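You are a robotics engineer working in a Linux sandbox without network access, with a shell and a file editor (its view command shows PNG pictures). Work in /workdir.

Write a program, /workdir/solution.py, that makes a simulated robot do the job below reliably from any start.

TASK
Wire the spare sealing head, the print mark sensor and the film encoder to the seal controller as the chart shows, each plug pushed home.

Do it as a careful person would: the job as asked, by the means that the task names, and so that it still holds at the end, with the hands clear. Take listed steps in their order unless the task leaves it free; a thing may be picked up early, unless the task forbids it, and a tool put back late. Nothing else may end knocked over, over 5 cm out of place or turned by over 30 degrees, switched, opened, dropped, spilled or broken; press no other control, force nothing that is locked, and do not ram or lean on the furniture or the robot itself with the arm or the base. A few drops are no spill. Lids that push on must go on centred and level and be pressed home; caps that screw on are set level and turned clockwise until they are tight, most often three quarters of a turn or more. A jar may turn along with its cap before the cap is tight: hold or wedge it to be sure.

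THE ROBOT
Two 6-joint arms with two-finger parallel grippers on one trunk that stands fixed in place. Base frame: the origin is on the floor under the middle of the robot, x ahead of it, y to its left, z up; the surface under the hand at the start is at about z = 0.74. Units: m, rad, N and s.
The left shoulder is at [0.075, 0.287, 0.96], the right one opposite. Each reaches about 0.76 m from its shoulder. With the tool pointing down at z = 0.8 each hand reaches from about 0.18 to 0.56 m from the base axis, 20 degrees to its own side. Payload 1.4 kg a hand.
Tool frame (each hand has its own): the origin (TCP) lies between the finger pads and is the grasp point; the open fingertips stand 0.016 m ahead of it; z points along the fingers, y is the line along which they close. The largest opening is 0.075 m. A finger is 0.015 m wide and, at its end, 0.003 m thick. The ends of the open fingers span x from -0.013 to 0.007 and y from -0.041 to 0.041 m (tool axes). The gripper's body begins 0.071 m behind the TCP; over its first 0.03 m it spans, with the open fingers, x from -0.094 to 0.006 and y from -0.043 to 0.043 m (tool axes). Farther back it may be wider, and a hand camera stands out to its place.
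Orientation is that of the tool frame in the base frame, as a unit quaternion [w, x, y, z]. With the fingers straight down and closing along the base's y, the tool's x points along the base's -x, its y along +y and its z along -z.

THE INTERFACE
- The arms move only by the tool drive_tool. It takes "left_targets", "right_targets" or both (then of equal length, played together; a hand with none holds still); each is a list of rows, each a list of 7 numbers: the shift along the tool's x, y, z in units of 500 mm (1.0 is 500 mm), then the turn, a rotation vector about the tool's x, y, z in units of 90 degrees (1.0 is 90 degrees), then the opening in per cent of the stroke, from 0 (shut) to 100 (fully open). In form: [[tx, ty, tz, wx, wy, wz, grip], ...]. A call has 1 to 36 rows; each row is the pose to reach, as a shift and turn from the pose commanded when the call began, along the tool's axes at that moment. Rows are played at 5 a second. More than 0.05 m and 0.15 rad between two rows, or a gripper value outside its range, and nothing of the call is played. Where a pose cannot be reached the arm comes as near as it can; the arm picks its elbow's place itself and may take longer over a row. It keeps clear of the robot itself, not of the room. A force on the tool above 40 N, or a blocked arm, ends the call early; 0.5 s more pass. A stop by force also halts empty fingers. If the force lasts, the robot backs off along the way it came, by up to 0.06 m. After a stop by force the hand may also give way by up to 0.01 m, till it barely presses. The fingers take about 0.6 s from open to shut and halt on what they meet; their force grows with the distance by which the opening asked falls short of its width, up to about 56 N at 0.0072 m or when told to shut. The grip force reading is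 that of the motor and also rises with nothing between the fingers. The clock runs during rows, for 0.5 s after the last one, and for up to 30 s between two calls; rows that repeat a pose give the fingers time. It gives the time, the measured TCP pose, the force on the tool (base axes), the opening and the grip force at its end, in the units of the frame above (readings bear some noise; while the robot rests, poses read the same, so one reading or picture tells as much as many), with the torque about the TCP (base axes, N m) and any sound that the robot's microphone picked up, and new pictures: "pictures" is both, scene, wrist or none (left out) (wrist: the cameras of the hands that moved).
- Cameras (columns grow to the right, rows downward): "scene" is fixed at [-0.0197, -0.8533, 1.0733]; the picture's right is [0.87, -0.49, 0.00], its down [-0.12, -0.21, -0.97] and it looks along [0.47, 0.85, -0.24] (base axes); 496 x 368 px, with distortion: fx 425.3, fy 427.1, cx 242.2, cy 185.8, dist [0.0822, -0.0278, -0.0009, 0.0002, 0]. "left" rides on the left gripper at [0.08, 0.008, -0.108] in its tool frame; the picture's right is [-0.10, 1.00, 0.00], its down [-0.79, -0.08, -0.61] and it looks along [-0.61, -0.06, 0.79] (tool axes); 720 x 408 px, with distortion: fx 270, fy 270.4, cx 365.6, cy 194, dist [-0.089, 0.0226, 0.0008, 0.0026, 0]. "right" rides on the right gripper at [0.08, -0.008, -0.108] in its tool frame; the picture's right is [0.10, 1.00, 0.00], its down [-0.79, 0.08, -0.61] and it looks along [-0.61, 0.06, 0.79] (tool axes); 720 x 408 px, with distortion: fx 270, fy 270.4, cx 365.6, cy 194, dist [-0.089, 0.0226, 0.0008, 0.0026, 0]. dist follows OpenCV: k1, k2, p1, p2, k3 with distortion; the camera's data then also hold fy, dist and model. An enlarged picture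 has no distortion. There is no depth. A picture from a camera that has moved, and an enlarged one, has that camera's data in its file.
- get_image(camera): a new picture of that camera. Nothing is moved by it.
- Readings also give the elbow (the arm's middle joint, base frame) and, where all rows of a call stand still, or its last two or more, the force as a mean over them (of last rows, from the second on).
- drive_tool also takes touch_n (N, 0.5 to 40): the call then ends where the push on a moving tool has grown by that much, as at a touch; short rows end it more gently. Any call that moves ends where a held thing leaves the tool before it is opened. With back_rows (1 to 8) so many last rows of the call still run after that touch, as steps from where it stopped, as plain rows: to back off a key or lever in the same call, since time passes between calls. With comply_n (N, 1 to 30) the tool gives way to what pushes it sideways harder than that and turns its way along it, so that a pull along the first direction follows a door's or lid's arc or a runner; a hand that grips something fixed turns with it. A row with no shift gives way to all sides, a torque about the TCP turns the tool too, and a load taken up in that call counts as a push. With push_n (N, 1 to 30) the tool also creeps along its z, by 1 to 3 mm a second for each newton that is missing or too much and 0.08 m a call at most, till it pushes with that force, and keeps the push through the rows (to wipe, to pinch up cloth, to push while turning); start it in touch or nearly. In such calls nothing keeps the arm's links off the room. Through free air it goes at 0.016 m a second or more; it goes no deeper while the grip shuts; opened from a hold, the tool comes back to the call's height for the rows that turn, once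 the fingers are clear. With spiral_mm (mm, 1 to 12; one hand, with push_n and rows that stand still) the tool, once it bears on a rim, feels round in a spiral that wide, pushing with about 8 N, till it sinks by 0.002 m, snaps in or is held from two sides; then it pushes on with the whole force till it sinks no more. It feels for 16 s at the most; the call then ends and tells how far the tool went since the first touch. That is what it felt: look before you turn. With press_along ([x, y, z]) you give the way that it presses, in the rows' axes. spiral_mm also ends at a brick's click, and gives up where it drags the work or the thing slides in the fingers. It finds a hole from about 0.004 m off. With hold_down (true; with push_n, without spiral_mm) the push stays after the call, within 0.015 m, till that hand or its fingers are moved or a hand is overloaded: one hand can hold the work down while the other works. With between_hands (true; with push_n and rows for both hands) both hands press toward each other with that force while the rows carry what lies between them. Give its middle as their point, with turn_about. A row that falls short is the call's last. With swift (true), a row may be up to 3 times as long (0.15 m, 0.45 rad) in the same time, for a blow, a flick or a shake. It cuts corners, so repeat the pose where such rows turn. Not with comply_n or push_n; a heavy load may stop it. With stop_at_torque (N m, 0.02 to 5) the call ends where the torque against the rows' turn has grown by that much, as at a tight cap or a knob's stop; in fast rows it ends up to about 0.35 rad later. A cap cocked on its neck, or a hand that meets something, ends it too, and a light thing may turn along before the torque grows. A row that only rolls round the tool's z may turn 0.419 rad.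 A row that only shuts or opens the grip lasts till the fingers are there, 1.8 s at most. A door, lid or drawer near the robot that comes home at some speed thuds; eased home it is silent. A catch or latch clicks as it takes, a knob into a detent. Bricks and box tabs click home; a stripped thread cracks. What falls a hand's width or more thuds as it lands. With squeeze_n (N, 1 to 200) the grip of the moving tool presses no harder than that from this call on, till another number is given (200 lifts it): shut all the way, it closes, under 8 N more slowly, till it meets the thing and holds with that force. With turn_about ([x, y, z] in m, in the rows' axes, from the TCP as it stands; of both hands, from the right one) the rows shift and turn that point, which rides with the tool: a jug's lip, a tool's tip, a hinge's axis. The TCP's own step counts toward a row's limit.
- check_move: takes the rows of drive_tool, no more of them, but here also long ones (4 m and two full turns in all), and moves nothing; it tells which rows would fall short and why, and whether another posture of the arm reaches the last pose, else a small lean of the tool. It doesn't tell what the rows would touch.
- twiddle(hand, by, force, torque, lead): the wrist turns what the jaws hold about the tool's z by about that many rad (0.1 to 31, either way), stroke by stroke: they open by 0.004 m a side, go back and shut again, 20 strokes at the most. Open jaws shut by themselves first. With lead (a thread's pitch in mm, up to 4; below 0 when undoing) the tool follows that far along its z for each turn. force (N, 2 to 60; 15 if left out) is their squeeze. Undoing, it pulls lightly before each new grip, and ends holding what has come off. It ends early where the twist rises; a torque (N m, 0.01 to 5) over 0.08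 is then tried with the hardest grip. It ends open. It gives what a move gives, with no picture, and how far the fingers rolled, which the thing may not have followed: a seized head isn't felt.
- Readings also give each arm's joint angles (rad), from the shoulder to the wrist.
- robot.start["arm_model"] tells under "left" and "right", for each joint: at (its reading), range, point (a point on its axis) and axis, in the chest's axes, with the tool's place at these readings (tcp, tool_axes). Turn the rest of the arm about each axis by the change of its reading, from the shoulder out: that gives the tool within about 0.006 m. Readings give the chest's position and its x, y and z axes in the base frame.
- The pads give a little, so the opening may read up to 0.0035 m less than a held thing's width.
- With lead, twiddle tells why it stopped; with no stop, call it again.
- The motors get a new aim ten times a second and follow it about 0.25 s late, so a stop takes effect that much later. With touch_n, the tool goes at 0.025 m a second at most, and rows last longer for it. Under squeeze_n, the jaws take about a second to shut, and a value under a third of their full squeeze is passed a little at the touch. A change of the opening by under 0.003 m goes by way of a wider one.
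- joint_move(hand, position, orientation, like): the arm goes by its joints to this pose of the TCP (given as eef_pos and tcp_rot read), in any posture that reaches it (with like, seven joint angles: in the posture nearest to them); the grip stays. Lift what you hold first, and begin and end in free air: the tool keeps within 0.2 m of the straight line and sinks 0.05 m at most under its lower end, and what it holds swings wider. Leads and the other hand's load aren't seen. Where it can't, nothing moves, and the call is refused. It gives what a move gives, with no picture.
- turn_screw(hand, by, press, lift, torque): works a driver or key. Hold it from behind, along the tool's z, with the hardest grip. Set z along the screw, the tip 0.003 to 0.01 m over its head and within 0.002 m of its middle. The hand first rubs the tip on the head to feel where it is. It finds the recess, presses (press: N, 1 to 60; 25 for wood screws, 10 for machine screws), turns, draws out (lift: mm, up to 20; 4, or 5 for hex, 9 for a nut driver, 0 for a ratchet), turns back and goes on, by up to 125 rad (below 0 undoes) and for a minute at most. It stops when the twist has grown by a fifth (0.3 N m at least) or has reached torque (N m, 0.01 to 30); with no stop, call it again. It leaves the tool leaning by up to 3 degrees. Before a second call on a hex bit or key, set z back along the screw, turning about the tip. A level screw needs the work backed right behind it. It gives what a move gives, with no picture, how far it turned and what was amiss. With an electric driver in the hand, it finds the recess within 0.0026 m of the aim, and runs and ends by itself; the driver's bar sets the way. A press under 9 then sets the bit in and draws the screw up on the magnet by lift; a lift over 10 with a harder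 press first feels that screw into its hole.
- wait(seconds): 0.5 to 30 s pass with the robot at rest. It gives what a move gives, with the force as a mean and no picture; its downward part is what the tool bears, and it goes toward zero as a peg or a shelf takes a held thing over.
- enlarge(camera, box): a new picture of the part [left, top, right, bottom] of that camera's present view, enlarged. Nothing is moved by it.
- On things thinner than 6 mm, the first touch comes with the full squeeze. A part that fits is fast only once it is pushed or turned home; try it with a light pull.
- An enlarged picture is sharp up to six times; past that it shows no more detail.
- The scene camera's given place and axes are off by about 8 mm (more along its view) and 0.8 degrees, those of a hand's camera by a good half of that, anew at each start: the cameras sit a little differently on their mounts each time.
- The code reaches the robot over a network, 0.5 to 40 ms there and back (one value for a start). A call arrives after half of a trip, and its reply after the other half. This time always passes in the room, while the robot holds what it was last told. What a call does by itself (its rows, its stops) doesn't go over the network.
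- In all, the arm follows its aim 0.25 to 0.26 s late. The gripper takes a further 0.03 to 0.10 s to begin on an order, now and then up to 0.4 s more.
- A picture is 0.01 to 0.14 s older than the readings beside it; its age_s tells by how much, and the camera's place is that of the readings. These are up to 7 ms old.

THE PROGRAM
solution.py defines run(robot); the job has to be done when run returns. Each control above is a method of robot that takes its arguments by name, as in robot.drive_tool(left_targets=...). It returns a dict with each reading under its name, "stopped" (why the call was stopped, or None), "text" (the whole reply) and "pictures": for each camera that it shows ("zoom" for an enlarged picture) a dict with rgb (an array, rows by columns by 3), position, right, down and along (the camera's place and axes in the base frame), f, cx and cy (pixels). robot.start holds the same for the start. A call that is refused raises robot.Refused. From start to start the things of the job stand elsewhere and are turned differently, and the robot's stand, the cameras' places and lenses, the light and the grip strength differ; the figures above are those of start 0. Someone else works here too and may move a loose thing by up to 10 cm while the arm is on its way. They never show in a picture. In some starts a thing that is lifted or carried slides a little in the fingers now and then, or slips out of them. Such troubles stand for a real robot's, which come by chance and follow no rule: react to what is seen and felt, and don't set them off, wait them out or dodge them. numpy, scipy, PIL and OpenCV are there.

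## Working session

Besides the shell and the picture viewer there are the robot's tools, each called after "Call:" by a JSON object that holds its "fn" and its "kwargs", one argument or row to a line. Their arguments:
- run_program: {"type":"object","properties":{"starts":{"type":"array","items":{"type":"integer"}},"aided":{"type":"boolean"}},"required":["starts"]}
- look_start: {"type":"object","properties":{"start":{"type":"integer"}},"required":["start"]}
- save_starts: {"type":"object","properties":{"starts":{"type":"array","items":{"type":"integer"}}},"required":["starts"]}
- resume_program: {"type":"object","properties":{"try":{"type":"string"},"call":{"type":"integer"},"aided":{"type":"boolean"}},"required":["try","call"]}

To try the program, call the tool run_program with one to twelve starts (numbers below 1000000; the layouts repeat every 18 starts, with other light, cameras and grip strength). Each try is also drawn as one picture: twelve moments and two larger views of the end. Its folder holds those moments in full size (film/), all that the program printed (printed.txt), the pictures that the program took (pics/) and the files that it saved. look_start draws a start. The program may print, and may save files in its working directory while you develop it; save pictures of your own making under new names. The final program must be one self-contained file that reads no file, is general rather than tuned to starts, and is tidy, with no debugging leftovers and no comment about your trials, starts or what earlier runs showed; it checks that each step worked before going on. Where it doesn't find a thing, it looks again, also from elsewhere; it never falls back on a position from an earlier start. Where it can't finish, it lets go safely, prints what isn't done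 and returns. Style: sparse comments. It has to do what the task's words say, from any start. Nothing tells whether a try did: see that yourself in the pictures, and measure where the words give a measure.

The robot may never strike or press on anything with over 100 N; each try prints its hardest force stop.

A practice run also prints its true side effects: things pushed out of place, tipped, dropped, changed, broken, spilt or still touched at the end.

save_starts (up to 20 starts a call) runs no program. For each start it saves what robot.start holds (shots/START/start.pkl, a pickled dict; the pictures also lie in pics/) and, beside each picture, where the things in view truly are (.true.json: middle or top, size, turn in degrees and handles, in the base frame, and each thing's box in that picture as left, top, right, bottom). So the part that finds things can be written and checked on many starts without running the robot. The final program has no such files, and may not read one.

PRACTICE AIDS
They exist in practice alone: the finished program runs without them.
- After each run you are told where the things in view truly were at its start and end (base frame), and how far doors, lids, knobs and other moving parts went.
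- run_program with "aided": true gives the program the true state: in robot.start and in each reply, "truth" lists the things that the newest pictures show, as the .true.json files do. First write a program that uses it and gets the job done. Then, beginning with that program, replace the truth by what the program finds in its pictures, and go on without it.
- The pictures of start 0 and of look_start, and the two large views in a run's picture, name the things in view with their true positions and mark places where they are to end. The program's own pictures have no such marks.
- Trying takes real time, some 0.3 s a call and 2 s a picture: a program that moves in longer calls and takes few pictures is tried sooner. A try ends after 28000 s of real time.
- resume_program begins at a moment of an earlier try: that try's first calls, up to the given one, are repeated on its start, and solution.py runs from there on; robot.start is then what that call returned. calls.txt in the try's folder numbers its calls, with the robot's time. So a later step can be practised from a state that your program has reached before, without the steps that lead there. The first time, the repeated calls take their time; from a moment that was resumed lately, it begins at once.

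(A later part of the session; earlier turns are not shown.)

View /workdir/my/m.png

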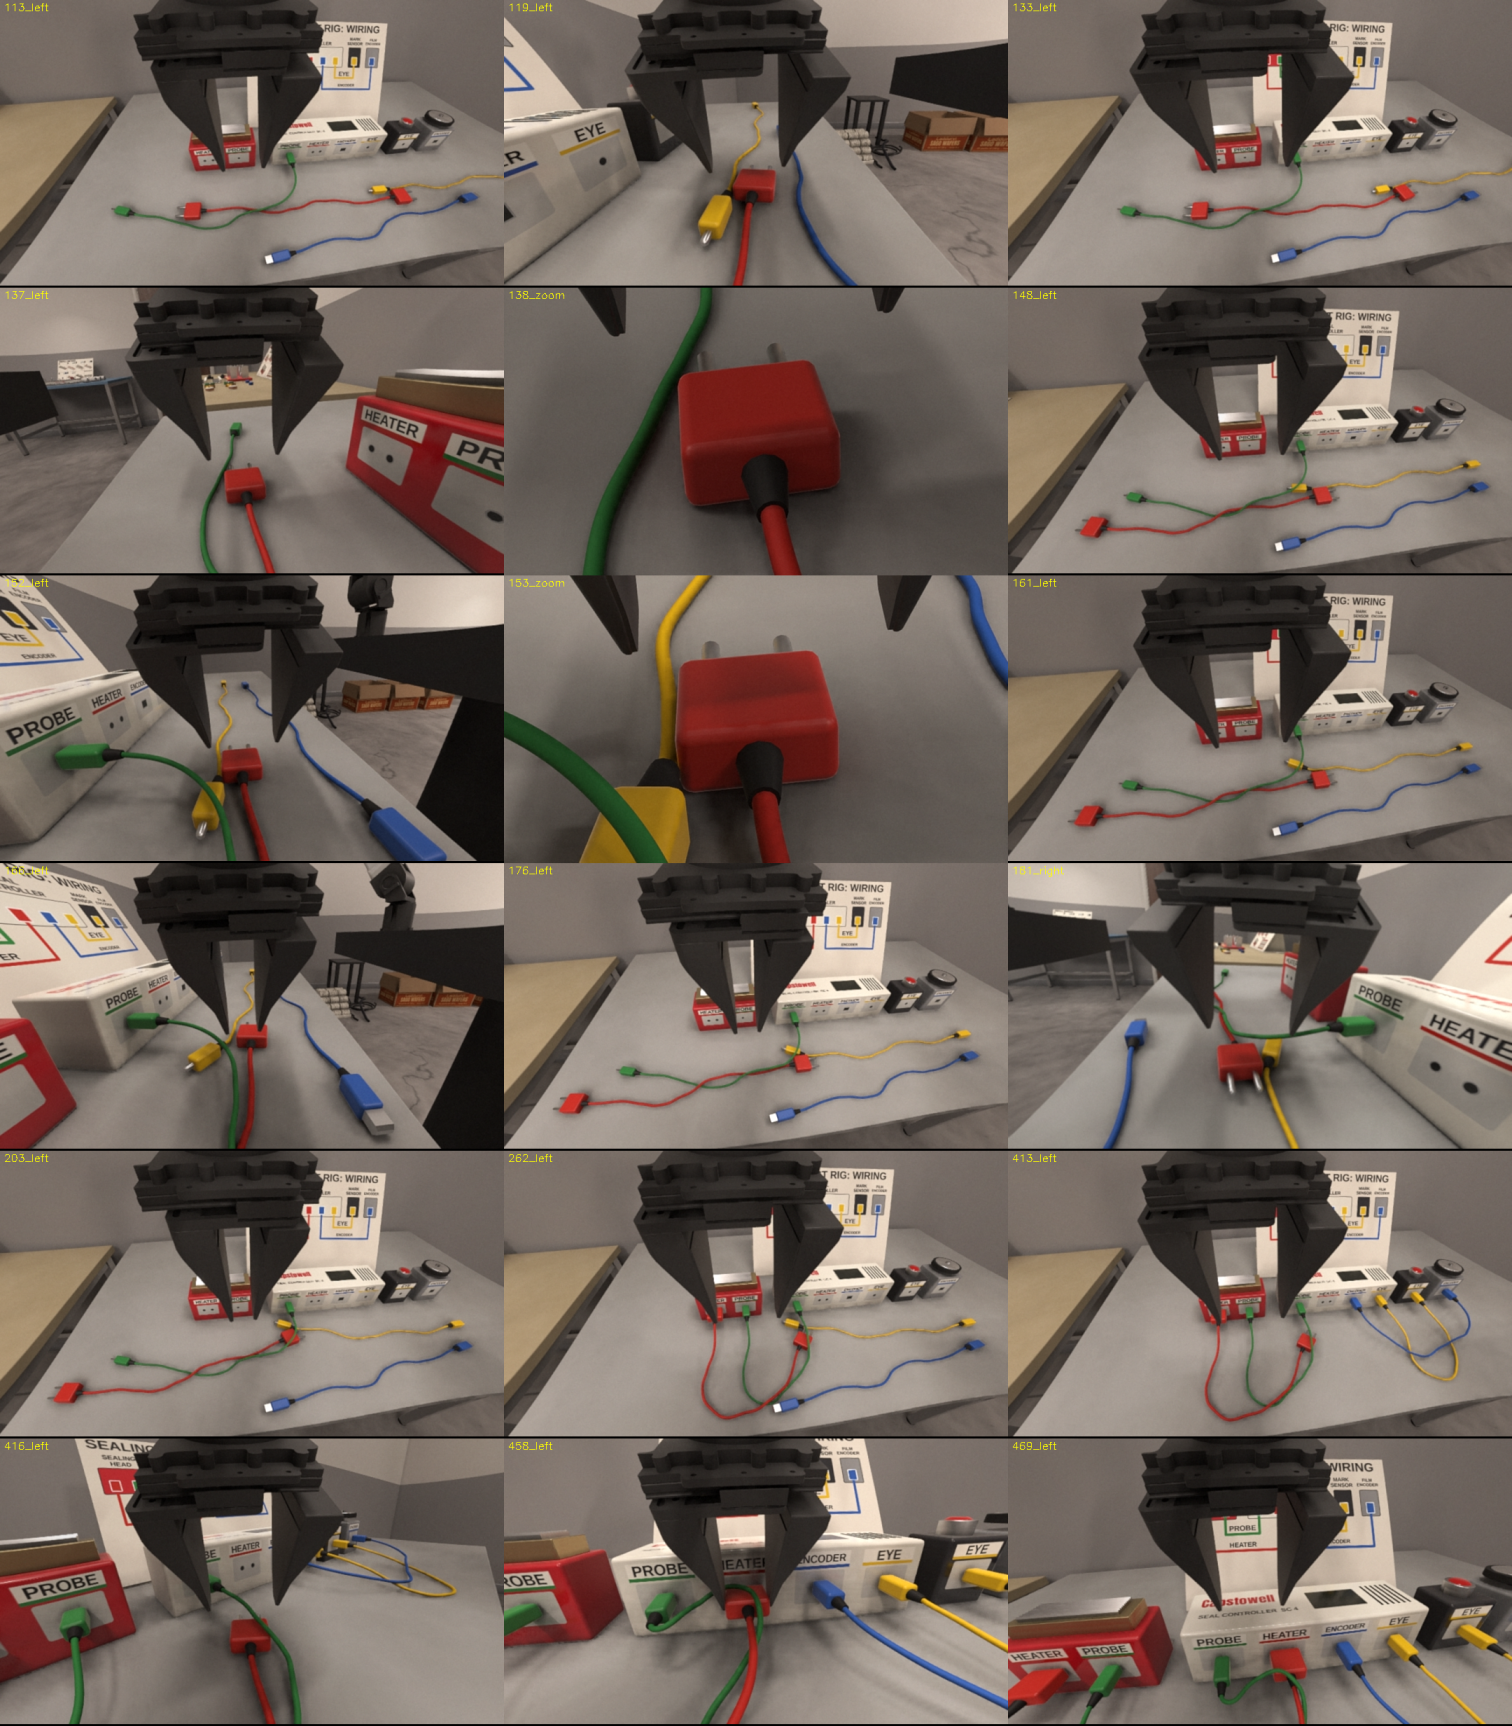

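```bash
cd /workdir; head -30 solution.py; grep -n "#" solution.py | grep -v -- "-----" | cut -c1-150; grep -n -i -E "truth|aided|debug|start [0-9]|trial" solution.py
```

```text
"""Wires the sealing head, the mark sensor and the encoder to the seal controller.

The arms' readings are degrees off, so every step is steered by the hand's camera:
edge models of the socket faces, the plugs and the fingertips are fitted to its pictures.
"""
from collections import Counter, defaultdict, namedtuple
from contextlib import suppress
from functools import lru_cache
from itertools import product

import cv2
import numpy as np
from scipy.spatial.transform import Rotation

TABLE = 0.74
MM = 0.001
DEG = np.pi / 180
HANDS = ("left", "right")
COLOURS = ("red", "green", "blue", "yellow")


# ---------------------------------------------------------------- poses

def rot(vector):
    return cv2.Rodrigues(np.array(vector, float))[0]


def rotvec(matrix):
    return Rotation.from_matrix(matrix).as_rotvec()

170:# The rig's frame lies on the controller's face at socket height: x into it, y to the left, z up. Sizes in mm.
382:# A plug's frame lies on the front of its body: x along the pins, z up. Length, width, height and pins in mm.
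569:# A hand's errors: joint offsets, give under the arm's weight, the camera's turn, and slack that changes with motion.
838:# tool: the tool's pose in the frame of the lying plug; square: the same once the fingers have squared the plug.
1018:# Places of a hand in the rig's frame: x, y to its own side, z, and the tilt in degrees.
1022:# How far a held plug may be from where it is expected, in mm and degrees; the flat pads centre and square it.
1444:        # Only the blue plug has a flat connector, and on its side it is a millimetre narrower.
```

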